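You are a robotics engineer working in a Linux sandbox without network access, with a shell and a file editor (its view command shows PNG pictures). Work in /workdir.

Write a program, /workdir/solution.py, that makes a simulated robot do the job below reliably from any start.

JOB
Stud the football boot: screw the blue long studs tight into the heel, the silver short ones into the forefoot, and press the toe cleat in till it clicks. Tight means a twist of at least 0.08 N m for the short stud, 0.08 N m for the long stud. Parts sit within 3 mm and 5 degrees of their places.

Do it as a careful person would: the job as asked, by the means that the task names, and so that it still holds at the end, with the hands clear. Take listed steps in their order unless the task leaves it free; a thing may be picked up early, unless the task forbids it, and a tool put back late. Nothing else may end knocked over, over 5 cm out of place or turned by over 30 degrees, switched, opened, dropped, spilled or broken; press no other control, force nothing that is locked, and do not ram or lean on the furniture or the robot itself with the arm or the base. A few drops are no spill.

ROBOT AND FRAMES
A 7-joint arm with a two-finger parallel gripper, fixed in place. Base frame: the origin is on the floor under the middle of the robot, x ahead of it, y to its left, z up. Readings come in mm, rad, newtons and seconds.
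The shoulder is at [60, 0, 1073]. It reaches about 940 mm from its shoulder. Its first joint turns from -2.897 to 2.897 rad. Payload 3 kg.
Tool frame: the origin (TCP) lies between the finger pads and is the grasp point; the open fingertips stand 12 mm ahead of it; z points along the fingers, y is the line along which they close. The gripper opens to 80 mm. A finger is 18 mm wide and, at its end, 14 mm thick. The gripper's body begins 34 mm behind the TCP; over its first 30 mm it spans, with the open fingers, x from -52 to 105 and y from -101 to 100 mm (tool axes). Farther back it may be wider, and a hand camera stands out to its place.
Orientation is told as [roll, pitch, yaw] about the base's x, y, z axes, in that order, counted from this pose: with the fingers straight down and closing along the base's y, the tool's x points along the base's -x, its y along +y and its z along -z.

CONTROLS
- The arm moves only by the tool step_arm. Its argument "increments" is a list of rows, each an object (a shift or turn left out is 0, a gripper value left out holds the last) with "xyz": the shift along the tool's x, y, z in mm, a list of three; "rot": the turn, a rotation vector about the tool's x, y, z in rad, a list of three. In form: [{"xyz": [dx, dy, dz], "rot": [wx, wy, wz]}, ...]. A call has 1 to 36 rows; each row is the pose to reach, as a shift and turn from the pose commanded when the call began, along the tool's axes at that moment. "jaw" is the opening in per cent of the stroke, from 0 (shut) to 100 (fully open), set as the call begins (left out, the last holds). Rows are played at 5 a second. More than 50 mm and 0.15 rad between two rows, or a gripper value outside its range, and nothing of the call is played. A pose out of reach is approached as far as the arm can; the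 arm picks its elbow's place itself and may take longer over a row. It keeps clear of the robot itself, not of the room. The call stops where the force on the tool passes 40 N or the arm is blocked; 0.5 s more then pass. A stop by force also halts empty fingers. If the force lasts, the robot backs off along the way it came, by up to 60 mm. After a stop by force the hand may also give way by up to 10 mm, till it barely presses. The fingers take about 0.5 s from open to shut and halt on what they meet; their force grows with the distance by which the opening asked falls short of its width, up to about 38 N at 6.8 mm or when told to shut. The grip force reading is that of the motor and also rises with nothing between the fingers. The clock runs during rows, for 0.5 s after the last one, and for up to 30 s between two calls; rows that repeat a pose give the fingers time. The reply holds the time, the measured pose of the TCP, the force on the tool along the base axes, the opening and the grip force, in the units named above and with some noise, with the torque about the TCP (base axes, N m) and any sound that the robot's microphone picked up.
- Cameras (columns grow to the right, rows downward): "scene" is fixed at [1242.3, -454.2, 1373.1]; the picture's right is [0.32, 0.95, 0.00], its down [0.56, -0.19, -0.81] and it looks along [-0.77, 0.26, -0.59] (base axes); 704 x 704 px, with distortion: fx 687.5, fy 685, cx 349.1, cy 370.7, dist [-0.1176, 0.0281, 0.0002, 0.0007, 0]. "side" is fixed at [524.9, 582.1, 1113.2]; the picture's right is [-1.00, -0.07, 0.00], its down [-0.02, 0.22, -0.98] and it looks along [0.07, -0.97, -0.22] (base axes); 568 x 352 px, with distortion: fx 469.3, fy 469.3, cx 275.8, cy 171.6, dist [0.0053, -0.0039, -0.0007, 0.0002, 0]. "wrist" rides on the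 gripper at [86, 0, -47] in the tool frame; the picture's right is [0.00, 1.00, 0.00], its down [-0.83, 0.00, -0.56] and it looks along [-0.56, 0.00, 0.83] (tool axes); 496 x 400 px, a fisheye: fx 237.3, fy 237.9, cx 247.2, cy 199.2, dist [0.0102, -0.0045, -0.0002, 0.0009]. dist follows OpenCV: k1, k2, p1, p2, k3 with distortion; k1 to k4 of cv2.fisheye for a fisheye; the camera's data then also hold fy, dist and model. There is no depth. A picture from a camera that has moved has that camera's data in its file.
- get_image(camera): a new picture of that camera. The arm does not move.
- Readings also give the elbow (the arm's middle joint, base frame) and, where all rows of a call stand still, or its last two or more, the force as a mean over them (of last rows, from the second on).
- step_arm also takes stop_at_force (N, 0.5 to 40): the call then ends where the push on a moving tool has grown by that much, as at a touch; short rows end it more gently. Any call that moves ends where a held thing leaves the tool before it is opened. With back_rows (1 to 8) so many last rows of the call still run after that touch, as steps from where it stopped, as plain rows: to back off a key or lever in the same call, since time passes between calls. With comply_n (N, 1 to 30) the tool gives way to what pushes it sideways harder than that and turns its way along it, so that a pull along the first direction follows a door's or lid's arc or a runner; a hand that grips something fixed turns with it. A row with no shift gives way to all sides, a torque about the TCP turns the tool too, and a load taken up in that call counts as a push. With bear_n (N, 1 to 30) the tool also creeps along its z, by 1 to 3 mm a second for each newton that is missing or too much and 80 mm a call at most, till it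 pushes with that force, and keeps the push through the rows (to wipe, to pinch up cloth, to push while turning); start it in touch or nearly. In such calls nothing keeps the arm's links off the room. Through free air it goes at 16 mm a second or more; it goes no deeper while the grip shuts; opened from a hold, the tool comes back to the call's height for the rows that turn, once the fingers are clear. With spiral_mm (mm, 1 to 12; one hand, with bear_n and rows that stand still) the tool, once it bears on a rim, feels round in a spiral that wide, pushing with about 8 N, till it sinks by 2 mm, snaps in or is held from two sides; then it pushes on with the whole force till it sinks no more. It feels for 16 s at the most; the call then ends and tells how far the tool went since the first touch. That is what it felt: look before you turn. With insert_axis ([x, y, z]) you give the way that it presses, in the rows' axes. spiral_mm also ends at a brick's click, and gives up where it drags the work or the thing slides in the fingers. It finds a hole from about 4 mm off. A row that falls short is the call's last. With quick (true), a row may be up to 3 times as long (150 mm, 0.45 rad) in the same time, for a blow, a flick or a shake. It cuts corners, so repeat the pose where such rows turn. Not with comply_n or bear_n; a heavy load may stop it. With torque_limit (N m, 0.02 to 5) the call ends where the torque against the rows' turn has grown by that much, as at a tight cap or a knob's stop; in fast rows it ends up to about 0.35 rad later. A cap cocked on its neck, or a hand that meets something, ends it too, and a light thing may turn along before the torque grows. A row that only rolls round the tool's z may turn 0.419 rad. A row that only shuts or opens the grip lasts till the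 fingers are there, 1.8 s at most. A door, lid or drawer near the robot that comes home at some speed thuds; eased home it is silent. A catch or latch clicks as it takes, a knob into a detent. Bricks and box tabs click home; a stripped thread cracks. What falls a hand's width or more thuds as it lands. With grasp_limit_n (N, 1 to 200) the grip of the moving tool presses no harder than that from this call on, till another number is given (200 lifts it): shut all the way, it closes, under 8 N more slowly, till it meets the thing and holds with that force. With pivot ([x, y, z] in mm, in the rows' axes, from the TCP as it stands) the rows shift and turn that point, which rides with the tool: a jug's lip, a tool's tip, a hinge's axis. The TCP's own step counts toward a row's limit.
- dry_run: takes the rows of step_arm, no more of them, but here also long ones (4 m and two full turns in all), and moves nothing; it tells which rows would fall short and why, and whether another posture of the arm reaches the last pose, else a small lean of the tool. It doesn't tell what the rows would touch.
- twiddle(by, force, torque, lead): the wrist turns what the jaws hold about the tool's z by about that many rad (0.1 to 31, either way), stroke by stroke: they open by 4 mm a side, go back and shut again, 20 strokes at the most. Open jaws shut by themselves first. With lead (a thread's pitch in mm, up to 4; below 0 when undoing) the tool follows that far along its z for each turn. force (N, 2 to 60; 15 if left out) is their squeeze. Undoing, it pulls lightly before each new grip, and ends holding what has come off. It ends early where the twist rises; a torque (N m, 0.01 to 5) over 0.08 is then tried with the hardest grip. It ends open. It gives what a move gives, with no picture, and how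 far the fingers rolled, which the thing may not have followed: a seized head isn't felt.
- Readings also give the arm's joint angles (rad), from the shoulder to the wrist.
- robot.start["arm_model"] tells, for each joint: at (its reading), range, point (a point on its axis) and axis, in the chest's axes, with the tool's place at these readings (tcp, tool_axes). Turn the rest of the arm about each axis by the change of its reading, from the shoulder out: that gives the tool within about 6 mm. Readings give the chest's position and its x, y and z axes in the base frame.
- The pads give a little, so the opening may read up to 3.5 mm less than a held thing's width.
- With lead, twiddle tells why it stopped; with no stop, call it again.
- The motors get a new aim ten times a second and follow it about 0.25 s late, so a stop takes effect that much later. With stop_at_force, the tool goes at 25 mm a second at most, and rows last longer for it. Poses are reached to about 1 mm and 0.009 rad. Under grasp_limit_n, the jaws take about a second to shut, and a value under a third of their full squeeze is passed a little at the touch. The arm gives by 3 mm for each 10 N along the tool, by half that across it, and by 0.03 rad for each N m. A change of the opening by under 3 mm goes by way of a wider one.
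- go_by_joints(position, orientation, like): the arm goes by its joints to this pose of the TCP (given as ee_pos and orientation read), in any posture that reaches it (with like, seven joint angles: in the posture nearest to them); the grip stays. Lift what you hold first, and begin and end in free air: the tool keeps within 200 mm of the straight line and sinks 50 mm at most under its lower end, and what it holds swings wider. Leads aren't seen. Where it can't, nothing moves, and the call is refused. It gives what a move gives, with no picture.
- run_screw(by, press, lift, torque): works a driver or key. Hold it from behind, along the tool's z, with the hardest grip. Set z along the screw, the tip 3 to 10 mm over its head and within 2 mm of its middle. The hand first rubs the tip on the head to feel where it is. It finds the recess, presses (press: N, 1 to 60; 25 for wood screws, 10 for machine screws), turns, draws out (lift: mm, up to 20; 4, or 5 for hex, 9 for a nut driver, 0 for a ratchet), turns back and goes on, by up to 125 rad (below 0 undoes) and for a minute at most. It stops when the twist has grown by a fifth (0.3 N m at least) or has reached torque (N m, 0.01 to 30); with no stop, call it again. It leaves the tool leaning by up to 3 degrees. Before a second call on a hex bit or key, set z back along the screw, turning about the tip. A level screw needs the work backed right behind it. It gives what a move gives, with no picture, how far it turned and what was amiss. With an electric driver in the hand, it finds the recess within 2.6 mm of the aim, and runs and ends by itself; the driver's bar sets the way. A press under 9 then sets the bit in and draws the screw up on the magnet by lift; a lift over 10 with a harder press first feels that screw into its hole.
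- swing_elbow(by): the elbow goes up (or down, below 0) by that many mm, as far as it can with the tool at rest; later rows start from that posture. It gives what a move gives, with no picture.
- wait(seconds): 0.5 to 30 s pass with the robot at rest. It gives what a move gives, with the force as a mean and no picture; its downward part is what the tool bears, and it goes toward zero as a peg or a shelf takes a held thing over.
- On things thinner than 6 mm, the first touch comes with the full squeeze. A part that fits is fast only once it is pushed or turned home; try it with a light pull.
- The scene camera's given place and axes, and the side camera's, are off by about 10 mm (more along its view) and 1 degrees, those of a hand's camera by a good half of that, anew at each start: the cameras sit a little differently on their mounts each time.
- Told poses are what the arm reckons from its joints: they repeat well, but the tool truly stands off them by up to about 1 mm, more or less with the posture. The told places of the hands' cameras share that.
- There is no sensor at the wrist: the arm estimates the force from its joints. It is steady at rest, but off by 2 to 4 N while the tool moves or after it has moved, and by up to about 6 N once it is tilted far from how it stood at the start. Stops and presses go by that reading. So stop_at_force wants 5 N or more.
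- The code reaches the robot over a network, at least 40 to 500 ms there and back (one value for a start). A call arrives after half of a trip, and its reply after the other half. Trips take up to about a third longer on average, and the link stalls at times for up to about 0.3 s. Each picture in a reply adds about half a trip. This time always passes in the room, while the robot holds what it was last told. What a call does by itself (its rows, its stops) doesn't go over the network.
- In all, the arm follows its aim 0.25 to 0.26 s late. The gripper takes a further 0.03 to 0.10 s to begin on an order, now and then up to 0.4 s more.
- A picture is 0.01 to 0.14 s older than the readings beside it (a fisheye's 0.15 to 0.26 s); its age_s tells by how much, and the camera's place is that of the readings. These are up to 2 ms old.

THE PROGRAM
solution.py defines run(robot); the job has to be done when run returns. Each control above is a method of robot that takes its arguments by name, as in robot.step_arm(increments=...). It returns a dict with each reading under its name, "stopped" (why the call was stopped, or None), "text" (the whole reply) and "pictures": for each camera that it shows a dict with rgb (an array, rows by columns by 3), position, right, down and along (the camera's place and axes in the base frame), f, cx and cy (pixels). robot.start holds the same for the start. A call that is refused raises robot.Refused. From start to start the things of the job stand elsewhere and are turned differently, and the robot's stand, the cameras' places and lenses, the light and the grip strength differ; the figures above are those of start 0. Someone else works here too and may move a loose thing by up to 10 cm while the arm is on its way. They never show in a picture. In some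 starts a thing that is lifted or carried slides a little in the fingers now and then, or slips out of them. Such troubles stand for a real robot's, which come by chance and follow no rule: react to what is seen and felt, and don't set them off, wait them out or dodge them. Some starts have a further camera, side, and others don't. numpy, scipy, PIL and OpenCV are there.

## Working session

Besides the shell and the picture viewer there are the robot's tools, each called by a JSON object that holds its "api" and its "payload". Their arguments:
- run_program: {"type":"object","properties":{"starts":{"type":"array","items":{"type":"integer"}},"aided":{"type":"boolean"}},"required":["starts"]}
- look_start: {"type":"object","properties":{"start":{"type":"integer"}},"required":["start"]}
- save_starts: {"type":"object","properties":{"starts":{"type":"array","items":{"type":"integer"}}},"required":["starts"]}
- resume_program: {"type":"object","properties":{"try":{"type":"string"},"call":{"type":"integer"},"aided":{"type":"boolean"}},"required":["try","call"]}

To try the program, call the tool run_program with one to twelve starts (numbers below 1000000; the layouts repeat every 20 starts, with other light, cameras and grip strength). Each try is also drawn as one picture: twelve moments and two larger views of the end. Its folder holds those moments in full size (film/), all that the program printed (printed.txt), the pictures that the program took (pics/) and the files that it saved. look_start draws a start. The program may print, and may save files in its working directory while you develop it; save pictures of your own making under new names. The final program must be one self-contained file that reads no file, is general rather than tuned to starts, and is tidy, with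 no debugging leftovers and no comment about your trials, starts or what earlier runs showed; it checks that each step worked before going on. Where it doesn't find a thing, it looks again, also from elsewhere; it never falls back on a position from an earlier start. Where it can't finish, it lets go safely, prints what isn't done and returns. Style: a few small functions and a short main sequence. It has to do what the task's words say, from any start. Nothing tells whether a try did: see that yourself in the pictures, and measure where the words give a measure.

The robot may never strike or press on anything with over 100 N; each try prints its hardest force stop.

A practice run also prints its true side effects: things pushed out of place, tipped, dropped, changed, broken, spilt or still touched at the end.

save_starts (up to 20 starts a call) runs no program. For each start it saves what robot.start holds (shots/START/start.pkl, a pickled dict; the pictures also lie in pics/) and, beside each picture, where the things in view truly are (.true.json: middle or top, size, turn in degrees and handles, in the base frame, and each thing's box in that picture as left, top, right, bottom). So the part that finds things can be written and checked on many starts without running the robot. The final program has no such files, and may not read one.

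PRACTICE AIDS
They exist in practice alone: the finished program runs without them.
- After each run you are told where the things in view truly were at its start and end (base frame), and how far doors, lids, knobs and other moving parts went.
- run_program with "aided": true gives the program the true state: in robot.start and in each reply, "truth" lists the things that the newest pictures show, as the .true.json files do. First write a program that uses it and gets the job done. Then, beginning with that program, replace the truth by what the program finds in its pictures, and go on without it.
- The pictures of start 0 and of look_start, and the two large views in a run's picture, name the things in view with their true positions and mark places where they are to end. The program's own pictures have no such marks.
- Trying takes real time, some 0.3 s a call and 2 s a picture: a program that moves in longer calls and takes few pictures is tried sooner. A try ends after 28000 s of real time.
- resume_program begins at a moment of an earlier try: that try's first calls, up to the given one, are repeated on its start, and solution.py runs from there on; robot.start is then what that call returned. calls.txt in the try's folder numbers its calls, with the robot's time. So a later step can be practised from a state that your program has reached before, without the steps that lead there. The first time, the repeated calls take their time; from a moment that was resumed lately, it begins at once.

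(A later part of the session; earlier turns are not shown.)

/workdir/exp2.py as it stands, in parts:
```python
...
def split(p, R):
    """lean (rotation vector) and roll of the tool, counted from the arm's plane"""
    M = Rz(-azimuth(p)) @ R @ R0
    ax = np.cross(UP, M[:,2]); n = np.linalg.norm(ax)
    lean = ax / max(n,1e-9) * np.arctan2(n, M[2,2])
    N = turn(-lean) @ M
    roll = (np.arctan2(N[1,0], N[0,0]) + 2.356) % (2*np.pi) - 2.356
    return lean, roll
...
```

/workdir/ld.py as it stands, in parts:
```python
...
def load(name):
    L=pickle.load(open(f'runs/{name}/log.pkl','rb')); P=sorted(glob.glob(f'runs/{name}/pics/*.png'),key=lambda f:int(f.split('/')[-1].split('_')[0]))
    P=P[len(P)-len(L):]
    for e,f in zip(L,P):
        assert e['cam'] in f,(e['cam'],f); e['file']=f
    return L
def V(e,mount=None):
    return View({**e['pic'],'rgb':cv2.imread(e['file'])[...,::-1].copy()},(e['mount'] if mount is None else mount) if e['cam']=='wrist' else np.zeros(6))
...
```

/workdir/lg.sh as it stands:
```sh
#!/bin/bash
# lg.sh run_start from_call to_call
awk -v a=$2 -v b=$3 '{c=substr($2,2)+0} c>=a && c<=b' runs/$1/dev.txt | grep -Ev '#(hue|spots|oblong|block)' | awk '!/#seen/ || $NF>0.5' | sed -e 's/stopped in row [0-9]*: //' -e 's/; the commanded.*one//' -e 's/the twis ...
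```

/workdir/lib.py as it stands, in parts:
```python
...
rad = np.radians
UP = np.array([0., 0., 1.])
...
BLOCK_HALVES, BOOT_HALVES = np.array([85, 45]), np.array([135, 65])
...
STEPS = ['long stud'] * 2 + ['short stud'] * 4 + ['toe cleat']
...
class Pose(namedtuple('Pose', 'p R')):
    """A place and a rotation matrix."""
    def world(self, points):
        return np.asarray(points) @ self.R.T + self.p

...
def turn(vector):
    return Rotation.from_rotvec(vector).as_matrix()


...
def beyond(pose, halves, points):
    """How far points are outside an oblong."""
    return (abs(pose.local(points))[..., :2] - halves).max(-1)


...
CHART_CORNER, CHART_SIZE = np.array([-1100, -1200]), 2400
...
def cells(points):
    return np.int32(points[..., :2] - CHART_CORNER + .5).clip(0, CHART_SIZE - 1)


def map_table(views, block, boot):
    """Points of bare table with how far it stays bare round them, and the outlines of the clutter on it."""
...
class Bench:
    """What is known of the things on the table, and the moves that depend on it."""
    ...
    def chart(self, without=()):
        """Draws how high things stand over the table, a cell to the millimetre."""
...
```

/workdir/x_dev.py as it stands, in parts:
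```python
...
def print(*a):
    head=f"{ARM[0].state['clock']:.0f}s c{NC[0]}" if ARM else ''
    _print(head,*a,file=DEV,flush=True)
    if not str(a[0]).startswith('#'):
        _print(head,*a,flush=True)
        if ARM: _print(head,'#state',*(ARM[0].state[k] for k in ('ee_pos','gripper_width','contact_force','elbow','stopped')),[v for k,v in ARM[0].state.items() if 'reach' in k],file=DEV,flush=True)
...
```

{"api": "run_program", "payload": {"starts": [184,185,186,187,189,192,193,195,196,197,198,199], "aided": true}}

```text
start 184: the program ran to its end; ended at 2308 s after 594 calls; force stops 0; side effects: none; picture: runs/038_start184/film.png
truly, at the start (base frame, mm): football boot middle [553.0, -14.0, 792.0], turned -136.0 degrees; short stud middle [458.0, -462.0, 729.0], turned 1.0 degrees; short stud middle [583.0, -283.0, 729.0], turned 0.0 degrees; short stud middle [460.0, -315.0, 729.0], turned -96.0 degrees; short stud middle [445.0, -377.0, 729.0], turned -24.0 degrees; long stud middle [449.0, -434.0, 728.0], turned 92.0 degrees; long stud middle [592.0, -381.0, 728.0], turned -136.0 degrees; toe cleat middle [507.0, -280.0, 730.0], turned -32.0 degrees
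truly, at the end (base frame, mm): football boot middle [552.0, -13.0, 792.0], turned -136.0 degrees; short stud middle [561.0, -50.0, 869.0], turned -35.0 degrees; short stud middle [515.0, -1.0, 869.0], turned -31.0 degrees; short stud middle [526.0, -90.0, 869.0], turned -162.0 degrees; short stud middle [477.0, -40.0, 869.0], turned -35.0 degrees; long stud middle [599.0, 68.0, 871.0], turned -24.0 degrees; long stud middle [635.0, 30.0, 871.0], turned 92.0 degrees; toe cleat middle [476.0, -94.0, 869.0], turned -136.0 degrees; stud block middle [519.0, -381.0, 731.0], turned -89.0 degrees; bamboo lacing stick middle [770.0, 75.0, 722.0], turned 65.0 degrees
truly, parts that move: shoe cleaner spray trigger turns from 0 (shut) to 20 (open) degrees: -0 at the start, -0 to -0 on the way, -0 at the end
1402s c338 Setback: the fingers missed the short stud.
2305s c593 The boot is studded.
2307s c594 real 3145 cpu 302 MB 205

start 185: the program ran to its end; ended at 1953 s after 485 calls; force stops 0; side effects: none; picture: runs/038_start185/film.png
truly, at the start (base frame, mm): football boot middle [280.0, 630.0, 794.0], turned -96.0 degrees; short stud middle [480.0, 322.0, 729.0], turned -177.0 degrees; short stud middle [335.0, 334.0, 729.0], turned -82.0 degrees; short stud middle [308.0, 360.0, 729.0], turned 117.0 degrees; short stud middle [408.0, 441.0, 729.0], turned -3.0 degrees; long stud middle [361.0, 464.0, 732.0], turned 170.0 degrees; long stud middle [400.0, 247.0, 732.0], turned 87.0 degrees; toe cleat middle [434.0, 382.0, 746.0], turned 28.0 degrees
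truly, at the end (base frame, mm): football boot middle [280.0, 632.0, 792.0], turned -96.0 degrees; short stud middle [310.0, 556.0, 869.0], turned -24.0 degrees; short stud middle [244.0, 617.0, 869.0], turned -77.0 degrees; short stud middle [311.0, 610.0, 869.0], turned 157.0 degrees; short stud middle [241.0, 563.0, 869.0], turned 163.0 degrees; long stud middle [316.0, 718.0, 871.0], turned 162.0 degrees; long stud middle [263.0, 724.0, 871.0], turned -136.0 degrees; toe cleat middle [275.0, 521.0, 869.0], turned -96.0 degrees; stud block middle [389.0, 365.0, 731.0], turned -40.0 degrees; bamboo lacing stick middle [230.0, 842.0, 722.0], turned 116.0 degrees; shoe cleaner spray trigger middle [665.0, 338.0, 900.0], turned to -0.0 degrees (shut 0.0, open 20.0); cream polishing rag middle [534.0, 770.0, 726.0], its own corners [[460.0, 733.0, 723.0], [462.0, 733.0, 729.0], [559.0, 847.0, 729.0], [555.0, 847.0, 723.0]], 55% lying open; sponge middle [636.0, 424.0, 736.0]
truly, parts that move: shoe cleaner spray trigger turns from 0 (shut) to 20 (open) degrees: -0 at the start, -0 to -0 on the way, -0 at the end
649s c163 Setback: the fingers missed the short stud.
730s c197 Setback: the hand met something or lost what it held.
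1951s c484 The boot is studded.
1953s c485 real 2612 cpu 211 MB 204

start 186: the program ran to its end; ended at 1916 s after 468 calls; force stops 0; side effects: none; picture: runs/038_start186/film.png
truly, at the start (base frame, mm): football boot middle [26.0, 728.0, 792.0], turned 38.0 degrees; short stud middle [280.0, 658.0, 729.0], turned 110.0 degrees; short stud middle [394.0, 607.0, 729.0], turned -8.0 degrees; short stud middle [400.0, 648.0, 740.0], turned 0.0 degrees; short stud middle [477.0, 675.0, 729.0], turned 72.0 degrees; long stud middle [304.0, 601.0, 728.0], turned -97.0 degrees; long stud middle [475.0, 616.0, 732.0], turned 177.0 degrees; toe cleat middle [425.0, 692.0, 747.0], turned 0.0 degrees
truly, at the end (base frame, mm): football boot middle [27.0, 728.0, 792.0], turned 38.0 degrees; short stud middle [21.0, 765.0, 869.0], turned 11.0 degrees; short stud middle [103.0, 748.0, 869.0], turned 117.0 degrees; short stud middle [60.0, 803.0, 869.0], turned -135.0 degrees; short stud middle [62.0, 713.0, 869.0], turned -59.0 degrees; long stud middle [-60.0, 693.0, 871.0], turned 70.0 degrees; long stud middle [-27.0, 652.0, 871.0], turned 127.0 degrees; toe cleat middle [109.0, 802.0, 869.0], turned 39.0 degrees; bamboo lacing stick middle [-75.0, 920.0, 722.0], turned 155.0 degrees; stud block middle [380.0, 670.0, 731.0], turned 0.0 degrees; cream polishing rag middle [183.0, 1072.0, 726.0], its own corners [[157.0, 993.0, 723.0], [158.0, 995.0, 729.0], [146.0, 1144.0, 729.0], [144.0, 1142.0, 723.0]], 55% lying open; black canvas shoe middle [81.0, 1107.0, 764.0], turned -101.0 degrees; sponge middle [500.0, 900.0, 736.0]
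truly, parts that move: shoe cleaner spray trigger turns from 0 (shut) to 20 (open) degrees: -0 at the start, -0 to -0 on the way, -0 at the end
1914s c467 The boot is studded.
1916s c468 real 2627 cpu 208 MB 204

start 187: the program ran to its end; ended at 2037 s after 564 calls; force stops 0; side effects: none; picture: runs/038_start187/film.png
truly, at the start (base frame, mm): football boot middle [715.0, 93.0, 792.0], turned -116.0 degrees; short stud middle [627.0, -385.0, 729.0], turned 93.0 degrees; short stud middle [728.0, -266.0, 729.0], turned 144.0 degrees; short stud middle [613.0, -228.0, 729.0], turned 131.0 degrees; short stud middle [740.0, -187.0, 729.0], turned 48.0 degrees; long stud middle [758.0, -212.0, 728.0], turned -111.0 degrees; long stud middle [692.0, -260.0, 742.0], turned -90.0 degrees; toe cleat middle [611.0, -177.0, 730.0], turned 133.0 degrees
truly, at the end (base frame, mm): football boot middle [715.0, 93.0, 792.0], turned -116.0 degrees; short stud middle [676.0, 92.0, 869.0], turned -141.0 degrees; short stud middle [736.0, 62.0, 869.0], turned 154.0 degrees; short stud middle [717.0, 12.0, 869.0], turned 159.0 degrees; short stud middle [654.0, 43.0, 869.0], turned -27.0 degrees; long stud middle [731.0, 185.0, 871.0], turned -14.0 degrees; long stud middle [779.0, 162.0, 871.0], turned -17.0 degrees; toe cleat middle [671.0, -8.0, 869.0], turned 64.0 degrees; stud block middle [670.0, -280.0, 731.0], turned -90.0 degrees; bamboo lacing stick middle [920.0, 175.0, 722.0], turned 65.0 degrees
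truly, parts that move: shoe cleaner spray trigger turns from 0 (shut) to 20 (open) degrees: -0 at the start, -0 to -0 on the way, -0 at the end
1537s c389 Setback: the hand met something or lost what it held.
2035s c563 The boot is studded.
2037s c564 real 2795 cpu 255 MB 205

start 189: the program ran to its end; ended at 2440 s after 655 calls; force stops 0; side effects: none; picture: runs/038_start189/film.png
truly, at the start (base frame, mm): football boot middle [35.0, 710.0, 792.0], turned 129.0 degrees; short stud middle [276.0, 727.0, 729.0], turned -24.0 degrees; short stud middle [496.0, 651.0, 728.0], turned 32.0 degrees; short stud middle [408.0, 645.0, 740.0], turned 0.0 degrees; short stud middle [261.0, 643.0, 729.0], turned 47.0 degrees; long stud middle [353.0, 734.0, 732.0], turned 77.0 degrees; long stud middle [394.0, 597.0, 728.0], turned 34.0 degrees; toe cleat middle [460.0, 728.0, 730.0], turned -175.0 degrees
truly, at the end (base frame, mm): football boot middle [34.0, 709.0, 792.0], turned 130.0 degrees; short stud middle [-41.0, 741.0, 869.0], turned -52.0 degrees; short stud middle [49.0, 745.0, 869.0], turned 121.0 degrees; short stud middle [13.0, 786.0, 869.0], turned -57.0 degrees; short stud middle [-3.0, 703.0, 869.0], turned 4.0 degrees; long stud middle [71.0, 623.0, 871.0], turned 120.0 degrees; long stud middle [111.0, 657.0, 871.0], turned 177.0 degrees; toe cleat middle [-41.0, 791.0, 869.0], turned -51.0 degrees; bamboo lacing stick middle [-75.0, 920.0, 722.0], turned 155.0 degrees; white sneaker middle [-195.0, 1041.0, 773.0], turned 36.0 degrees; striped lace middle [-247.0, 1029.0, 750.0]; black canvas shoe middle [81.0, 1107.0, 764.0], turned -101.0 degrees
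truly, parts that move: shoe cleaner spray trigger turns from 0 (shut) to 20 (open) degrees: -0 at the start, -0 to -0 on the way, -0 at the end
766s c209 Setback: the hand met something or lost what it held.
2437s c654 The boot is studded.
2439s c655 real 3324 cpu 314 MB 205

start 192: the program ran to its end; ended at 2436 s after 629 calls; force stops 0; side effects: none; picture: runs/038_start192/film.png
truly, at the start (base frame, mm): football boot middle [572.0, 524.0, 792.0], turned 105.0 degrees; short stud middle [857.0, 239.0, 729.0], turned -90.0 degrees; short stud middle [786.0, 316.0, 729.0], turned -140.0 degrees; short stud middle [657.0, 336.0, 729.0], turned -16.0 degrees; short stud middle [806.0, 195.0, 729.0], turned -87.0 degrees; long stud middle [709.0, 229.0, 732.0], turned -101.0 degrees; long stud middle [666.0, 270.0, 732.0], turned -157.0 degrees; toe cleat middle [728.0, 307.0, 746.0], turned -133.0 degrees
truly, at the end (base frame, mm): football boot middle [572.0, 523.0, 792.0], turned 105.0 degrees; short stud middle [584.0, 602.0, 869.0], turned -101.0 degrees; short stud middle [600.0, 550.0, 869.0], turned -46.0 degrees; short stud middle [536.0, 532.0, 869.0], turned -103.0 degrees; short stud middle [517.0, 583.0, 869.0], turned 23.0 degrees; long stud middle [622.0, 444.0, 871.0], turned -111.0 degrees; long stud middle [571.0, 430.0, 871.0], turned -169.0 degrees; toe cleat middle [537.0, 628.0, 869.0], turned -75.0 degrees; bamboo lacing stick middle [597.0, 774.0, 722.0], turned 110.0 degrees; white sneaker middle [598.0, 945.0, 773.0], turned -9.0 degrees; striped lace middle [552.0, 973.0, 750.0]; black canvas shoe middle [840.0, 796.0, 764.0], turned -146.0 degrees; cream polishing rag middle [887.0, 700.0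, 726.0], its own corners [[813.0, 663.0, 723.0], [816.0, 663.0, 729.0], [912.0, 776.0, 729.0], [909.0, 777.0, 723.0]], 55% lying open
truly, parts that move: shoe cleaner spray trigger turns from 0 (shut) to 20 (open) degrees: -0 at the start, -0 to -0 on the way, -0 at the end
2434s c628 The boot is studded.
2436s c629 real 3329 cpu 429 MB 207

start 193: the program ran to its end; ended at 2041 s after 545 calls; force stops 0; side effects: none; picture: runs/038_start193/film.png
truly, at the start (base frame, mm): football boot middle [457.0, 419.0, 792.0], turned 9.0 degrees; short stud middle [589.0, 130.0, 729.0], turned 156.0 degrees; short stud middle [655.0, 255.0, 729.0], turned -141.0 degrees; short stud middle [532.0, 208.0, 729.0], turned 32.0 degrees; short stud middle [660.0, 67.0, 729.0], turned -75.0 degrees; long stud middle [580.0, 267.0, 728.0], turned -44.0 degrees; long stud middle [679.0, 215.0, 732.0], turned 32.0 degrees; toe cleat middle [747.0, 180.0, 730.0], turned -81.0 degrees
truly, at the end (base frame, mm): football boot middle [456.0, 419.0, 792.0], turned 9.0 degrees; short stud middle [480.0, 388.0, 869.0], turned 134.0 degrees; short stud middle [533.0, 398.0, 869.0], turned -111.0 degrees; short stud middle [470.0, 455.0, 869.0], turned -101.0 degrees; short stud middle [522.0, 467.0, 869.0], turned -105.0 degrees; long stud middle [372.0, 380.0, 871.0], turned 81.0 degrees; long stud middle [364.0, 432.0, 871.0], turned 26.0 degrees; toe cleat middle [565.0, 442.0, 869.0], turned -172.0 degrees; stud block middle [636.0, 170.0, 731.0], turned -45.0 degrees; bamboo lacing stick middle [491.0, 668.0, 722.0], turned 110.0 degrees; cream polishing rag middle [781.0, 593.0, 726.0], its own corners [[707.0, 556.0, 723.0], [710.0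, 557.0, 729.0], [806.0, 670.0, 729.0], [803.0, 671.0, 723.0]], 55% lying open; black canvas shoe middle [734.0, 690.0, 764.0], turned -146.0 degrees; sponge middle [884.0, 248.0, 736.0]; shoe cleaner spray trigger middle [913.0, 162.0, 900.0], turned to -0.0 degrees (shut 0.0, open 20.0); brown dusting brush middle [947.0, 403.0, 737.0], turned 43.0 degrees
truly, parts that move: shoe cleaner spray trigger turns from 0 (shut) to 20 (open) degrees: -0 at the start, -0 to -0 on the way, -0 at the end
2039s c544 The boot is studded.
2041s c545 real 2803 cpu 236 MB 200

start 195: the program ran to its end; ended at 2073 s after 512 calls; force stops 0; side effects: none; picture: runs/038_start195/film.png
truly, at the start (base frame, mm): football boot middle [534.0, 393.0, 792.0], turned 21.0 degrees; short stud middle [719.0, 230.0, 729.0], turned -158.0 degrees; short stud middle [756.0, 207.0, 729.0], turned 139.0 degrees; short stud middle [638.0, 164.0, 729.0], turned 104.0 degrees; short stud middle [861.0, 108.0, 729.0], turned -91.0 degrees; long stud middle [668.0, 206.0, 728.0], turned 139.0 degrees; long stud middle [799.0, 169.0, 732.0], turned 138.0 degrees; toe cleat middle [824.0, 156.0, 726.0], turned 139.0 degrees
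truly, at the end (base frame, mm): football boot middle [533.0, 394.0, 792.0], turned 21.0 degrees; short stud middle [587.0, 455.0, 869.0], turned -63.0 degrees; short stud middle [563.0, 368.0, 869.0], turned 127.0 degrees; short stud middle [539.0, 431.0, 869.0], turned -48.0 degrees; short stud middle [612.0, 390.0, 869.0], turned -53.0 degrees; long stud middle [459.0, 337.0, 871.0], turned -170.0 degrees; long stud middle [440.0, 386.0, 871.0], turned -166.0 degrees; toe cleat middle [634.0, 439.0, 869.0], turned 21.0 degrees; bamboo lacing stick middle [597.0, 633.0, 722.0], turned 110.0 degrees; cream polishing rag middle [887.0, 558.0, 726.0], its own corners [[813.0, 521.0, 723.0], [816.0, 521.0, 729.0], [912.0, 635.0, 729.0], [909.0, 635.0, 723.0]], 55% lying open; black canvas shoe middle [840.0, 655.0, 764.0], turned -146.0 degrees; stud block middle [741.0, 125.0, 731.0], turned -48.0 degrees; white sneaker middle [598.0, 803.0, 773.0], turned -9.0 degrees
truly, parts that move: shoe cleaner spray trigger turns from 0 (shut) to 20 (open) degrees: -0 at the start, -0 to -0 on the way, -0 at the end
1917s c452 Setback: the hand met something or lost what it held.
2070s c511 The boot is studded.
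2072s c512 real 2748 cpu 219 MB 209

start 196: the program ran to its end; ended at 1802 s after 412 calls; force stops 0; side effects: none; picture: runs/038_start196/film.png
truly, at the start (base frame, mm): football boot middle [376.0, 555.0, 792.0], turned -73.0 degrees; short stud middle [535.0, 478.0, 729.0], turned -56.0 degrees; short stud middle [606.0, 403.0, 740.0], turned -12.0 degrees; short stud middle [645.0, 394.0, 740.0], turned -12.0 degrees; short stud middle [528.0, 357.0, 729.0], turned 69.0 degrees; long stud middle [612.0, 357.0, 732.0], turned -92.0 degrees; long stud middle [664.0, 483.0, 728.0], turned 60.0 degrees; toe cleat middle [768.0, 473.0, 726.0], turned -171.0 degrees
truly, at the end (base frame, mm): football boot middle [376.0, 555.0, 792.0], turned -73.0 degrees; short stud middle [434.0, 497.0, 869.0], turned -158.0 degrees; short stud middle [413.0, 547.0, 869.0], turned 87.0 degrees; short stud middle [349.0, 527.0, 869.0], turned 92.0 degrees; short stud middle [367.0, 476.0, 869.0], turned 87.0 degrees; long stud middle [375.0, 648.0, 871.0], turned -86.0 degrees; long stud middle [324.0, 632.0, 871.0], turned -83.0 degrees; toe cleat middle [415.0, 451.0, 869.0], turned 107.0 degrees; stud block middle [630.0, 420.0, 731.0], turned -12.0 degrees; bamboo lacing stick middle [175.0, 670.0, 722.0], turned 155.0 degrees; shoe cleaner spray trigger middle [831.0, 610.0, 900.0], turned to -0.0 degrees (shut 0.0, open 20.0)
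truly, parts that move: shoe cleaner spray trigger turns from 0 (shut) to 20 (open) degrees: -0 at the start, -0 to -0 on the way, -0 at the end
1800s c411 The boot is studded.
1802s c412 real 2317 cpu 164 MB 196

start 197: the program ran to its end; ended at 2653 s after 809 calls; force stops 0; side effects: none; picture: runs/038_start197/film.png
truly, at the start (base frame, mm): football boot middle [374.0, 641.0, 792.0], turned 41.0 degrees; short stud middle [496.0, 403.0, 729.0], turned 174.0 degrees; short stud middle [700.0, 370.0, 729.0], turned -127.0 degrees; short stud middle [706.0, 349.0, 729.0], turned 132.0 degrees; short stud middle [690.0, 239.0, 728.0], turned 93.0 degrees; long stud middle [612.0, 245.0, 732.0], turned 99.0 degrees; long stud middle [528.0, 413.0, 732.0], turned -177.0 degrees; toe cleat middle [594.0, 434.0, 730.0], turned -128.0 degrees
truly, at the end (base frame, mm): football boot middle [374.0, 641.0, 792.0], turned 41.0 degrees; short stud middle [366.0, 678.0, 869.0], turned 155.0 degrees; short stud middle [449.0, 665.0, 869.0], turned -90.0 degrees; short stud middle [410.0, 628.0, 869.0], turned -79.0 degrees; short stud middle [403.0, 718.0, 869.0], turned 95.0 degrees; long stud middle [289.0, 602.0, 871.0], turned 100.0 degrees; long stud middle [324.0, 563.0, 871.0], turned 95.0 degrees; toe cleat middle [453.0, 719.0, 869.0], turned -139.0 degrees; bamboo lacing stick middle [456.0, 845.0, 722.0], turned 110.0 degrees; black canvas shoe middle [699.0, 866.0, 764.0], turned -146.0 degrees; cream polishing rag middle [746.0, 770.0, 726.0], its own corners [[672.0, 733.0, 723.0], [674.0, 733.0, 729.0], [771.0, 847.0, 729.0], [767.0, 847.0, 723.0]], 55% lying open; white sneaker middle [457.0, 1015.0, 773.0], turned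 -9.0 degrees; striped lace middle [411.0, 1043.0, 750.0]; black canvas shoe middle [678.0, 975.0, 764.0], turned 39.0 degrees; stud block middle [601.0, 346.0, 731.0], turned -45.0 degrees
truly, parts that move: shoe cleaner spray trigger turns from 0 (shut) to 20 (open) degrees: -0 at the start, -0 to -0 on the way, -0 at the end
885s c273 Setback: the hand met something or lost what it held.
1381s c433 Setback: the hand met something or lost what it held.
1464s c468 Setback: the place where the short stud was to be put down is not clear.
1957s c615 Setback: the hand met something or lost what it held.
2651s c808 The boot is studded.
2653s c809 real 3572 cpu 397 MB 207

start 198: the program ran to its end; ended at 3045 s after 846 calls; force stops 0; side effects: none; picture: runs/038_start198/film.png
truly, at the start (base frame, mm): football boot middle [460.0, 421.0, 792.0], turned 48.0 degrees; short stud middle [515.0, 209.0, 729.0], turned -168.0 degrees; short stud middle [703.0, 163.0, 729.0], turned -57.0 degrees; short stud middle [603.0, 282.0, 729.0], turned 1.0 degrees; short stud middle [594.0, 94.0, 729.0], turned -119.0 degrees; long stud middle [643.0, 237.0, 732.0], turned -120.0 degrees; long stud middle [564.0, 155.0, 732.0], turned -67.0 degrees; toe cleat middle [542.0, 246.0, 746.0], turned -131.0 degrees; bamboo lacing stick middle [456.0, 704.0, 722.0], turned 110.0 degrees
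truly, at the end (base frame, mm): football boot middle [460.0, 420.0, 792.0], turned 48.0 degrees; short stud middle [498.0, 411.0, 869.0], turned 12.0 degrees; short stud middle [448.0, 456.0, 869.0], turned -162.0 degrees; short stud middle [481.0, 499.0, 869.0], turned -161.0 degrees; short stud middle [533.0, 453.0, 869.0], turned -166.0 degrees; long stud middle [419.0, 336.0, 871.0], turned 72.0 degrees; long stud middle [380.0, 372.0, 871.0], turned -41.0 degrees; toe cleat middle [530.0, 506.0, 869.0], turned -133.0 degrees; bamboo lacing stick middle [456.0, 704.0, 722.0], turned 110.0 degrees; black canvas shoe middle [699.0, 725.0, 764.0], turned -146.0 degrees; cream polishing rag middle [746.0, 629.0, 726.0], its own corners [[672.0, 591.0, 723.0], [674.0, 592.0, 729.0], [771.0, 705.0, 729.0], [767.0, 706.0, 723.0]], 55% lying open; stud block middle [597.0, 202.0, 731.0], turned -51.0 degrees; white sneaker middle [457.0, 874.0, 773.0], turned -9.0 degrees
truly, parts that move: shoe cleaner spray trigger turns from 0 (shut) to 20 (open) degrees: -0 at the start, -0 to -0 on the way, -0 at the end
3043s c845 The boot is studded.
3045s c846 real 3982 cpu 584 MB 209

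start 199: the program ran to its end; ended at 3105 s after 736 calls; force stops 0; side effects: none; picture: runs/038_start199/film.png
truly, at the start (base frame, mm): football boot middle [36.0, 702.0, 792.0], turned 58.0 degrees; short stud middle [114.0, 561.0, 729.0], turned 23.0 degrees; short stud middle [288.0, 466.0, 729.0], turned -75.0 degrees; short stud middle [216.0, 386.0, 729.0], turned 13.0 degrees; short stud middle [253.0, 419.0, 729.0], turned -15.0 degrees; long stud middle [179.0, 589.0, 728.0], turned 94.0 degrees; long stud middle [79.0, 506.0, 732.0], turned -121.0 degrees; toe cleat middle [282.0, 531.0, 730.0], turned -69.0 degrees
truly, at the end (base frame, mm): football boot middle [36.0, 702.0, 792.0], turned 58.0 degrees; short stud middle [101.0, 746.0, 869.0], turned -2.0 degrees; short stud middle [42.0, 783.0, 869.0], turned 1.0 degrees; short stud middle [75.0, 699.0, 869.0], turned -1.0 degrees; short stud middle [17.0, 735.0, 869.0], turned -56.0 degrees; long stud middle [-34.0, 640.0, 871.0], turned 128.0 degrees; long stud middle [11.0, 612.0, 871.0], turned 125.0 degrees; toe cleat middle [367.0, 506.0, 730.0], turned -70.0 degrees; shoe cleaner spray trigger middle [453.0, 480.0, 900.0], turned to -0.0 degrees (shut 0.0, open 20.0); stud block middle [177.0, 488.0, 731.0], turned -45.0 degrees; shoe cleaner spray middle [481.0, 467.0, 832.0], turned -25.0 degrees; sponge middle [424.0, 566.0, 736.0]; pale buffing brush middle [534.0, 590.0, 737.0], turned -50.0 degrees; brown dusting brush middle [488.0, 721.0, 737.0], turned 43.0 degrees; black polishing brush middle [590.0, 640.0, 737.0], turned -41.0 degrees
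truly, parts that move: shoe cleaner spray trigger turns from 0 (shut) to 20 (open) degrees: -0 at the start, -0 to -0 on the way, -0 at the end
1810s c398 Setback: there is no way to take hold of a toe cleat.
1889s c419 Setback: there is no way to take hold of a toe cleat.
1968s c440 Setback: there is no way to take hold of a toe cleat.
2072s c467 Setback: there is no way to take hold of a toe cleat.
2153s c489 Setback: there is no way to take hold of a toe cleat.
2230s c510 Setback: there is no way to take hold of a toe cleat.
2336s c537 Setback: there is no way to take hold of a toe cleat.
2440s c565 Setback: there is no way to take hold of a toe cleat.
2548s c593 Setback: there is no way to take hold of a toe cleat.
2648s c621 Setback: there is no way to take hold of a toe cleat.
2754s c649 Setback: there is no way to take hold of a toe cleat.
2861s c677 Setback: there is no way to take hold of a toe cleat.
2964s c705 Setback: there is no way to take hold of a toe cleat.
3070s c733 Setback: there is no way to take hold of a toe cleat.
3070s c733 Not done: toe cleat (too many setbacks).
3105s c736 real 5697 cpu 2040 MB 210
```

```bash
cd /workdir; bash lg.sh 038_start199 370 445 200; python3 - <<'E'
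from ld import *
L=load('038_start199'); last=None
for e in L:
    t=[t for t in (e['truth'] or []) if t['name']=='toe cleat']
    if t:
        k=(tuple(np.round(t[0]['centre'])),t[0]['tilt'],t[0]['yaw'])
        if k!=last: print(e['call'],k); last=k
E
```

```text
c373 #seated [(226, 0.9, 0), (210, 0.79, -2), (29, 0.5, -2)] [-0.2 0.5 3.8] [0.69, 0.91, 0.91]
c373 #views [(1.5, 62, 280, 790), (1.5, -178, 180, 790), (1.5, -38, 180, 790)]
c379 #fit 0.22 [('s', 90, -112, 0.25, -2), ('t', 0, -139, 0.23, 1)]
c379 #fit 0.18 [('t', 90, -89, 0.31, -2), ('t', 0, -109, 0.29, 2)]
c379 #fit 0.18 [('t', 0, -75, 0.34, 2), ('t', 90, -101, 0.31, -2)]
c379 #fit 0.18 [('t', 90, -112, 0.28, 1), ('s', 90, -137, 0.21, 0)]
c379 #fit 0.17 [('t', 0, -146, 0.23, 1), ('t', 90, -153, 0.23, -1)]
c379 #fit 0.17 [('t', 0, -102, 0.29, -2), ('t', 90, -121, 0.27, -1)]
c379 #seen []
c392 #survey s0.21@192,257 s0.60@362,502 s0.48@375,507 s0.27@8,593^ s0.25@142,306 s0.25@155,293 s0.22@371,488 s0.22@133,665
c392 #views [(1.4, 129, 360, 790), (1.5, -51, 320, 790), (1.5, -91, 280, 790)]
c398 #fit 0.46 [('t', 180, 536, 1.15, 0), ('t', 0, 384, 1.16, -1)]
c398 #fit 0.27 [('t', 90, -33, 0.4, -2), ('t', 0, -65, 0.33, -1)]
c398 #fit 0.21 [('t', 90, -108, 0.27, -1), ('t', 0, -128, 0.22, -1)]
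c398 #fit 0.21 [('t', 90, -77, 0.32, 0), ('s', 40, -112, 0.21, -2)]
c398 #fit 0.21 [('t', 90, -41, 0.38, 1), ('t', 0, -71, 0.32, -1)]
c398 #seen [('toe cleat', 180, [366.3, 505.4, 730.5])]
c398 Setback: there is no way to take hold of a toe cleat.
c398 #state [281.8, 458.8, 792.3] 79.9 [0.2, -1.2, -0.7] [116.0, 200.0, 1324.9] None []
c413 #survey s0.21@192,257 s0.55@362,503 s0.52@376,507 s0.30@155,292 s0.29@142,306 s0.24@6,594^ s0.22@135,665 s0.22@52,425 s0.21@370,488 s0.21@213,235 s0.20@204,245
c413 #views [(1.4, 129, 360, 790), (1.5, -51, 320, 790), (1.5, -91, 280, 790)]
c419 #fit 0.46 [('t', 180, 559, 1.17, 0), ('t', 0, 386, 1.16, -1)]
c419 #fit 0.27 [('t', 90, -46, 0.38, -2), ('t', 0, -58, 0.34, -1)]
c419 #fit 0.19 [('t', 90, -64, 0.34, 2), ('t', 0, -71, 0.32, 0)]
c419 #fit 0.19 [('t', 90, -66, 0.34, 1), ('s', 40, -116, 0.21, 0)]
c419 #fit 0.18 [('t', 90, -108, 0.26, -2), ('t', 0, -136, 0.21, 1)]
c419 #seen [('toe cleat', 180, [366.1, 505.2, 730.5])]
c419 Setback: there is no way to take hold of a toe cleat.
c419 #state [281.6, 460.6, 793.5] 79.9 [0.5, -0.3, 1.3] [122.9, 196.9, 1326.1] None []
c434 #survey s0.21@192,257 s0.24@6,594^ s0.21@213,235 s0.20@204,245 s0.60@362,502 s0.47@375,507 s0.27@155,293 s0.27@142,305 s0.24@370,488 s0.22@138,665 s0.21@-22,600^ s0.20@138,692 s0.20@219,468 s0.20
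c434 #views [(1.4, 129, 360, 790), (1.5, -51, 320, 790), (1.5, -91, 280, 790)]
c440 #fit 0.45 [('t', 180, 517, 1.12, 0), ('t', 0, 378, 1.15, -1)]
c440 #fit 0.25 [('t', 90, -50, 0.37, -2), ('s', 122, -66, 0.33, 0)]
c440 #fit 0.22 [('t', 90, -66, 0.34, 0), ('t', 0, -107, 0.26, 0)]
c440 #fit 0.18 [('t', 90, -77, 0.32, -2), ('t', 0, -122, 0.23, -1)]
c440 #seen [('toe cleat', 180, [366.1, 505.2, 730.5])]
c440 Setback: there is no way to take hold of a toe cleat.
c440 #state [281.0, 458.0, 793.7] 79.9 [-0.5, -0.8, -0.3] [136.9, 189.0, 1327.9] None []
5 ((np.float64(282.0), np.float64(531.0), np.float64(730.0)), 180, -69.0)
80 ((np.float64(367.0), np.float64(506.0), np.float64(730.0)), 180, -70.0)
```

View /workdir/runs/038_start199/film.png

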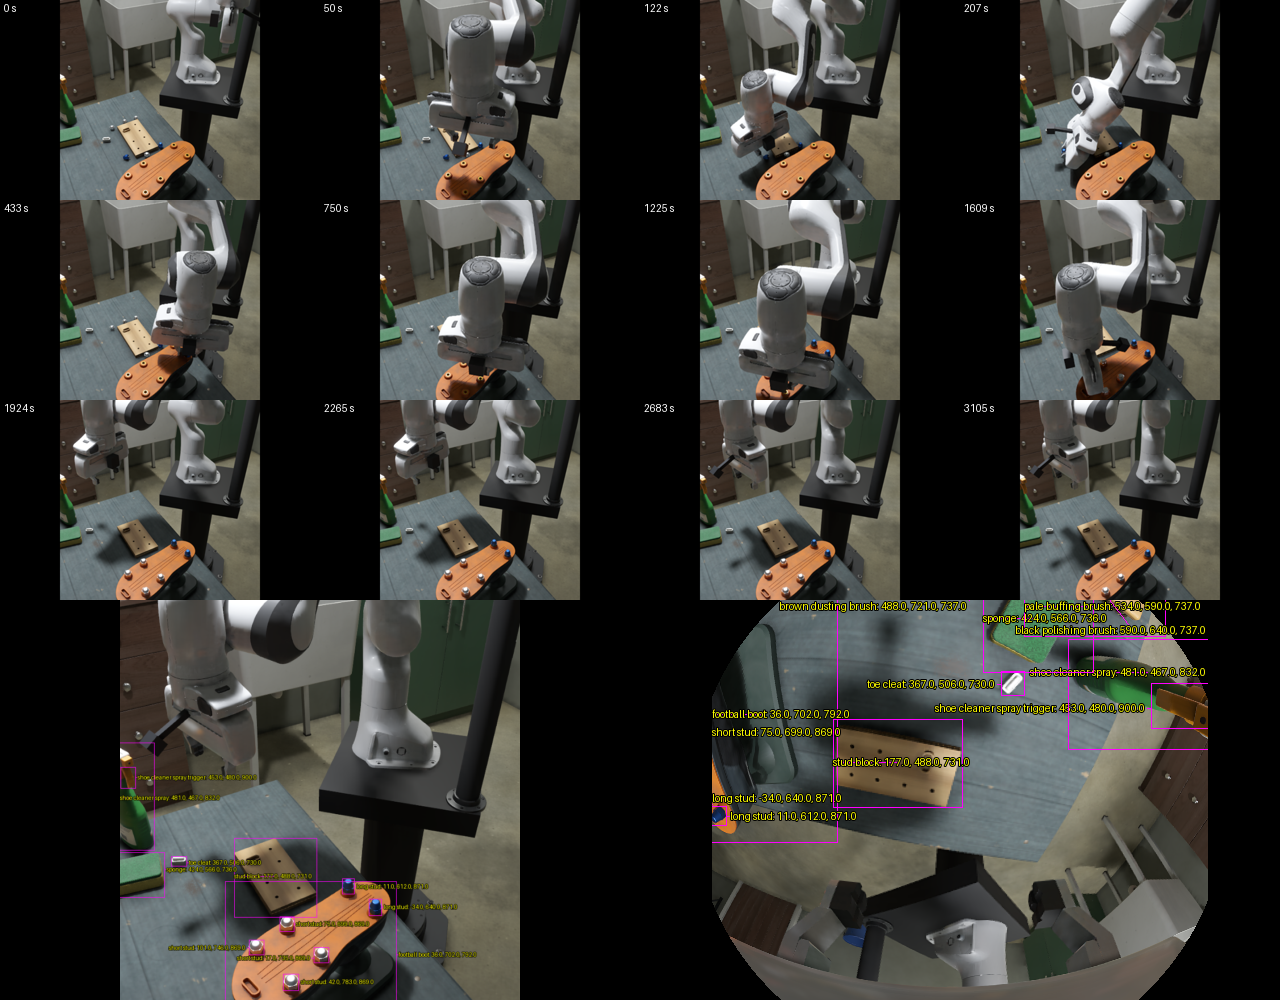

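```bash
cd /workdir && cat > t24.py <<'E'
from ld import *
import sys,time
def bench_of(name):
    L=load(name); ex=[e['extra'] for e in L if e['extra']][0]; mount=L[-1]['mount']
    b=Bench.__new__(Bench); b.parts=[]; b.fitted=[]; b.failed=[]; b.berth=50; b.boot=Pose(*ex['boot']); b.block=Pose(*ex['block'])
    cal=[e for e in L if e['who'].startswith('calibrate')][-8:]; ab=[e for e in L if e['who'].startswith('look_down')][:4]
    b.bare,b.clutter=map_table([V(e,mount) for e in cal+ab],b.block,b.boot); b.chart()
    T={}
    for e in L:
        for t in e['truth'] or []:
            if t['name'] not in STEPS: T[t['name']]=t
    return b,T,L
def draw(b,T,c,half=300,size=600):
    im=np.dstack([np.where(b.heights>0,b.heights//3+60,0).astype(np.uint8)]*3)
    for o in b.clutter: cv2.polylines(im,[cells(o)],True,(255,255,0),1)
    for p in b.bare: cv2.circle(im,tuple(cells(p)),2,(0,120,0),-1)
    for t in T.values():
        if 'size' in t and 'yaw' in t:
            cv2.polylines(im,[cells(np.array([[-1,-1,0],[1,-1,0],[1,1,0],[-1,1,0]])*np.array(t['size'])/2@turn(rad(t['yaw'])*UP).T+t['centre'])],True,(0,0,255) if t['size'][2]>120 else (0,160,255),2)
    return im
if __name__=='__main__':
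    b,T,L=bench_of('038_start199')
    for t in T.values(): print({k:v for k,v in t.items() if k in('name','centre','size','yaw')})
    c=np.array([366,505,730.]); im=draw(b,T,c); cv2.circle(im,tuple(cells(c)),8,(255,0,255),-1)
    cv2.imwrite('v/a.png',cv2.getRectSubPix(im,(700,600),tuple(map(float,cells(c)))))
E
python3 t24.py
```

```text
{'name': 'football boot', 'centre': [36.0, 702.0, 792.0], 'size': [269.0, 130.0, 145.0], 'yaw': 58.0}
{'name': 'stud block', 'centre': [177.0, 488.0, 731.0], 'size': [170.0, 90.0, 23.0], 'yaw': -45.0}
{'name': 'bamboo lacing stick', 'centre': [32.0, 986.0, 722.0], 'size': [170.0, 4.0, 4.0], 'yaw': 110.0}
{'name': 'cream polishing rag', 'centre': [322.0, 911.0, 726.0]}
{'name': 'black canvas shoe', 'centre': [275.0, 1008.0, 764.0], 'size': [256.0, 105.0, 88.0], 'yaw': -146.0}
{'name': 'sponge', 'centre': [424.0, 566.0, 736.0]}
{'name': 'shoe cleaner spray trigger', 'centre': [453.0, 480.0, 900.0]}
{'name': 'shoe cleaner spray', 'centre': [481.0, 467.0, 832.0], 'size': [99.0, 52.0, 225.0], 'yaw': -25.0}
{'name': 'pale buffing brush', 'centre': [534.0, 590.0, 737.0], 'size': [150.0, 46.0, 34.0], 'yaw': -50.0}
{'name': 'brown dusting brush', 'centre': [488.0, 721.0, 737.0], 'size': [150.0, 46.0, 34.0], 'yaw': 43.0}
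{'name': 'black polishing brush', 'centre': [590.0, 640.0, 737.0], 'size': [150.0, 46.0, 34.0], 'yaw': -41.0}
{'name': 'white sneaker', 'centre': [32.0, 1157.0, 773.0], 'size': [275.0, 107.0, 107.0], 'yaw': -9.0}
{'name': 'lid of the black polish', 'centre': [612.0, 753.0, 735.0], 'size': [78.0, 78.0, 14.0], 'yaw': -45.0}
{'name': 'tin of black polish', 'centre': [612.0, 753.0, 730.0], 'size': [74.0, 74.0, 20.0], 'yaw': -45.0}
{'name': 'striped lace', 'centre': [-13.0, 1185.0, 750.0]}
```

View /workdir/v/a.png

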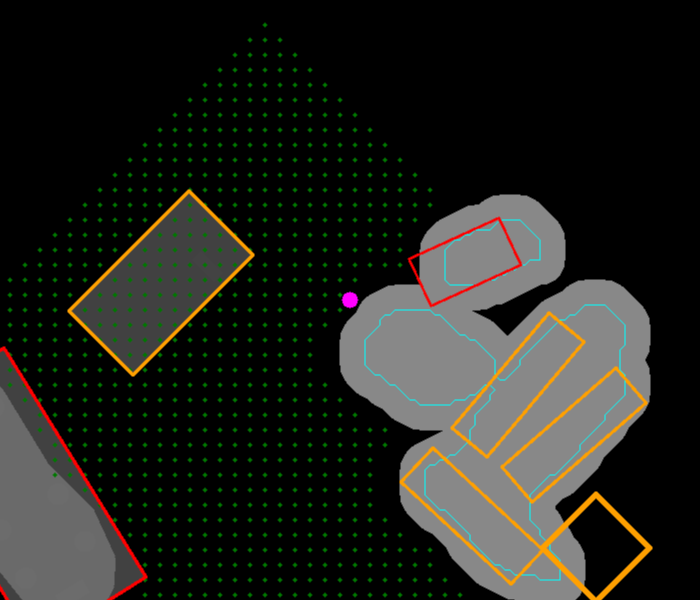

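```bash
cd /workdir && cat > t25.py <<'E'
from t24 import *
import os
out={}
for d in sorted(glob.glob('runs/03[478]_*')):
    name=d[5:]
    try: b,T,L=bench_of(name)
    except Exception as e: print(name,'skip',repr(e)[:60]); continue
    s=int(name.split('start')[1])%20
    m=np.ones((CHART_SIZE,CHART_SIZE),np.uint8)
    for o in b.clutter: cv2.fillPoly(m,[cells(o)],0)
    D=cv2.distanceTransform(m,cv2.DIST_L2,5)
    line=f'{name} L{s}'
    for t in T.values():
        if 'size' in t and 'yaw' in t and t['size'][2]>60 and 'football' not in t['name']:
            P=Pose(np.array(t['centre'],float),turn(rad(t['yaw'])*UP)); hx,hy=np.array(t['size'][:2])/2
            pts=P.world([[hx,0,0],[-hx,0,0],[0,hy,0],[0,-hy,0]]); c=cells(pts)
            db=beyond(b.block,BLOCK_HALVES,pts).min(); do=beyond(b.boot,BOOT_HALVES,pts).min()
            if min(db,do)<330: line+=f" | {t['name'][-6:]} blk{db:.0f} boot{do:.0f} out {D[c[:,1],c[:,0]].round().astype(int).tolist()}"
    print(line,flush=True); out[name]=(b.boot,b.block,b.bare,b.clutter,T)
pickle.dump({k:(tuple(v[0]),tuple(v[1]),*v[2:]) for k,v in out.items()},open('maps.pkl','wb'))
E
python3 t25.py
```

```text
034_start120 L0 | s shoe blk268 boot178 out [307, 449, 372, 383] | neaker blk409 boot142 out [337, 177, 279, 197] |  spray blk140 boot388 out [0, 26, 1, 1]
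034_start122 L2 | s shoe blk325 boot196 out [180, 0, 69, 79] |  spray blk137 boot401 out [0, 26, 0, 4] | neaker blk406 boot185 out [28, 219, 147, 72]
034_start125 L5 | s shoe blk279 boot39 out [32, 96, 0, 42] | neaker blk417 boot192 out [36, 144, 85, 4] |  spray blk124 boot327 out [0, 28, 0, 6]
034_start128 L8 | s shoe blk357 boot228 out [238, 0, 118, 109] | neaker blk422 boot159 out [64, 141, 66, 3] |  spray blk127 boot371 out [4, 26, 0, 5]
034_start129 L9 |  spray blk140 boot433 out [0, 25, 0, 6] | s shoe blk336 boot158 out [526, 513, 578, 475] | neaker blk417 boot214 out [590, 781, 725, 646]
034_start131 L11 |  spray blk138 boot418 out [0, 23, 1, 2] | s shoe blk326 boot180 out [164, 0, 58, 67] | neaker blk407 boot210 out [17, 159, 97, 18]
034_start132 L12 | s shoe blk266 boot145 out [7, 93, 0, 34] |  spray blk138 boot282 out [0, 25, 0, 5] | neaker blk406 boot205 out [17, 172, 95, 28]
034_start133 L13 | s shoe blk325 boot206 out [590, 503, 576, 481] |  spray blk136 boot260 out [0, 28, 0, 7] | neaker blk405 boot292 out [577, 773, 711, 636]
034_start134 L14 | s shoe blk257 boot96 out [9, 32, 0, 53] |  spray blk125 boot312 out [0, 27, 0, 5] | neaker blk399 boot253 out [12, 191, 86, 46]
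034_start135 L15 |  spray blk145 boot349 out [0, 27, 0, 11] | s shoe blk339 boot142 out [194, 0, 62, 89] | neaker blk402 boot222 out [12, 178, 91, 35]
034_start136 L16 | s shoe blk299 boot54 out [11, 18, 0, 58] | neaker blk466 boot158 out [10, 133, 54, 4] |  spray blk174 boot367 out [0, 26, 2, 1]
034_start139 L19 | s shoe blk327 boot212 out [216, 0, 76, 106] |  spray blk140 boot390 out [0, 25, 2, 1] | neaker blk408 boot202 out [21, 134, 50, 1]
037_start161 L1 | s shoe blk325 boot208 out [264, 12, 147, 132] |  spray blk137 boot435 out [0, 23, 0, 6] | neaker blk406 boot231 out [93, 150, 91, 10]
037_start165 L5 |  spray blk125 boot328 out [0, 23, 0, 4] | s shoe blk277 boot39 out [33, 143, 5, 47] | neaker blk416 boot192 out [37, 166, 103, 24]
037_start166 L6 | s shoe blk325 boot209 out [192, 70, 189, 148] | neaker blk406 boot263 out [165, 355, 282, 206] |  spray blk137 boot363 out [0, 23, 0, 4]
037_start177 L17 | s shoe blk327 boot187 out [151, 0, 15, 60] | neaker blk407 boot134 out [0, 104, 19, 0] |  spray blk138 boot479 out [21, 25, 0, 7]
037_start178 L18 | s shoe blk354 boot190 out [187, 0, 71, 81] |  spray blk159 boot378 out [0, 25, 0, 7] | neaker blk423 boot209 out [17, 195, 93, 49]
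038_start184 L4 | neaker blk408 boot201 out [81, 130, 60, 0] |  spray blk139 boot435 out [0, 25, 0, 5] | s shoe blk267 boot160 out [10, 193, 56, 76]
038_start185 L5 | s shoe blk277 boot38 out [34, 88, 0, 42] | neaker blk416 boot190 out [25, 131, 45, 4] |  spray blk125 boot329 out [0, 25, 0, 4]
038_start186 L6 | s shoe blk330 boot208 out [191, 69, 188, 148] | neaker blk412 boot263 out [164, 354, 281, 205] |  spray blk134 boot362 out [0, 25, 0, 9]
038_start187 L7 | s shoe blk266 boot195 out [8, 187, 48, 68] | neaker blk406 boot141 out [73, 126, 51, 0] |  spray blk137 boot306 out [22, 22, 0, 8]
038_start189 L9 | s shoe blk329 boot157 out [528, 515, 580, 478] | neaker blk410 boot213 out [592, 782, 727, 648] |  spray blk141 boot436 out [0, 24, 0, 7]
038_start192 L12 | s shoe blk266 boot145 out [6, 89, 0, 34] |  spray blk138 boot283 out [0, 26, 0, 4] | neaker blk407 boot208 out [24, 182, 91, 39]
038_start193 L13 | s shoe blk321 boot206 out [579, 503, 569, 470] |  spray blk139 boot263 out [0, 22, 1, 2] | neaker blk400 boot293 out [578, 774, 712, 637]
038_start195 L15 | s shoe blk341 boot142 out [196, 0, 60, 95] |  spray blk148 boot346 out [0, 26, 0, 6] | neaker blk405 boot224 out [5, 185, 101, 40]
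038_start196 L16 | s shoe blk297 boot55 out [11, 29, 0, 66] | neaker blk464 boot156 out [20, 142, 58, 0] |  spray blk173 boot366 out [0, 24, 2, 1]
038_start197 L17 |  spray blk138 boot480 out [34, 23, 0, 9] | s shoe blk327 boot186 out [176, 0, 36, 58] | neaker blk407 boot133 out [0, 130, 39, 1]
038_start198 L18 | s shoe blk356 boot191 out [179, 0, 71, 77] |  spray blk160 boot376 out [0, 25, 3, 4] | neaker blk425 boot212 out [19, 201, 110, 56]
038_start199 L19 | s shoe blk267 boot135 out [4, 70, 0, 70] |  spray blk139 boot389 out [0, 26, 1, 2] | neaker blk407 boot200 out [18, 135, 49, 2]
```

```bash
cd /workdir && cp lib.py lib_old.py && grep -n "chart(" src/*.py | cut -c1-140 && sed -n '/^def ways_to_grip/,/^def choose_station/p' src/e_plan.py | tail -32
```

```text
src/d_bench.py:94:        self.chart()
src/d_bench.py:99:        self.chart()
src/d_bench.py:105:    def chart(self, without=()):
src/d_bench.py:192:        self.chart()
src/e_plan.py:56:        bench.chart(ignored)
src/e_plan.py:60:                bench.chart()
src/e_plan.py:69:    bench.chart([part])
src/e_plan.py:84:                    bench.chart()
src/f_job.py:83:    bench.chart()
src/f_job.py:100:    bench.chart()
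src/f_job.py:279:    bench.chart()
            cost, release, rest = MOVES_LEFT[part.tilt], pitch, part.tilt
        skew = abs(np.cos(3 * (heading - own))) / 10 if all_round else abs(np.sin(2 * (heading - own))) / 2
        across = shape.corners @ part.pose.R.T @ R[:, 1]
        ways = []
        for ahead in (0, -1.5, 1.5, -3, 3, -6.5, 6.5):
            depth = max(least_depth(part.pose.p[2] - part.floor - .7, pitch, ahead),
                        least_depth(shape.resting(rest, 0, 0).p[2] + .5, release, ahead), 5)
            ways += [(cost, ahead, depth, release) for depth in {depth, max(depth, 10)} if depth < 11]
            if part.tilt == pitch == 0 and (swing % 180 == 90 if cleat else ahead == 0):
                ways.append((0, ahead, 10, None))
        for (cost, ahead, depth, release), spare in product(ways, (10, 5)):
            pose = Pose(part.pose.p - R @ [ahead, -(across.max() + across.min()) / 2, depth], R)
            yield (cost + skew + (pitch / 160) ** 2 + (depth / 20) ** 2 + (ahead / 10) ** 2 + .5 / spare,
                   Grip(pose, np.ptp(across), np.ptp(across) + spare, release, rest))


def choose_grip(bench, part):
    """The cheapest grip that is clear; failing that, one that may nudge the neighbours."""
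    ways = sorted(((cost + extra + bench.doubt(grip), margin, grip) for cost, grip in ways_to_grip(part, bench.block)
                   for margin, extra in ((3.5, 0), (2.2, .2), (1, 1.4))), key=lambda way: way[0])
    for ignored in ([part], bench.parts):
        bench.chart(ignored)
        for cost, margin, grip in ways:
            if bench.allows(grip.pose, grip.opening, margin):
                print('#grip', round(cost, 2), 'margin', margin, 'angles', np.degrees(tool_angles(grip.pose.R)).round(), 'in hand', grip.pose.local(part.pose.p).round(1), 'open', grip.opening.round(1), 'release', grip.release)
                bench.chart()
                return grip
    bench.failed.append(part.pose)
    raise Trouble(f'there is no way to take hold of a {part.kind}')


def choose_station(bench, part, grip):
```

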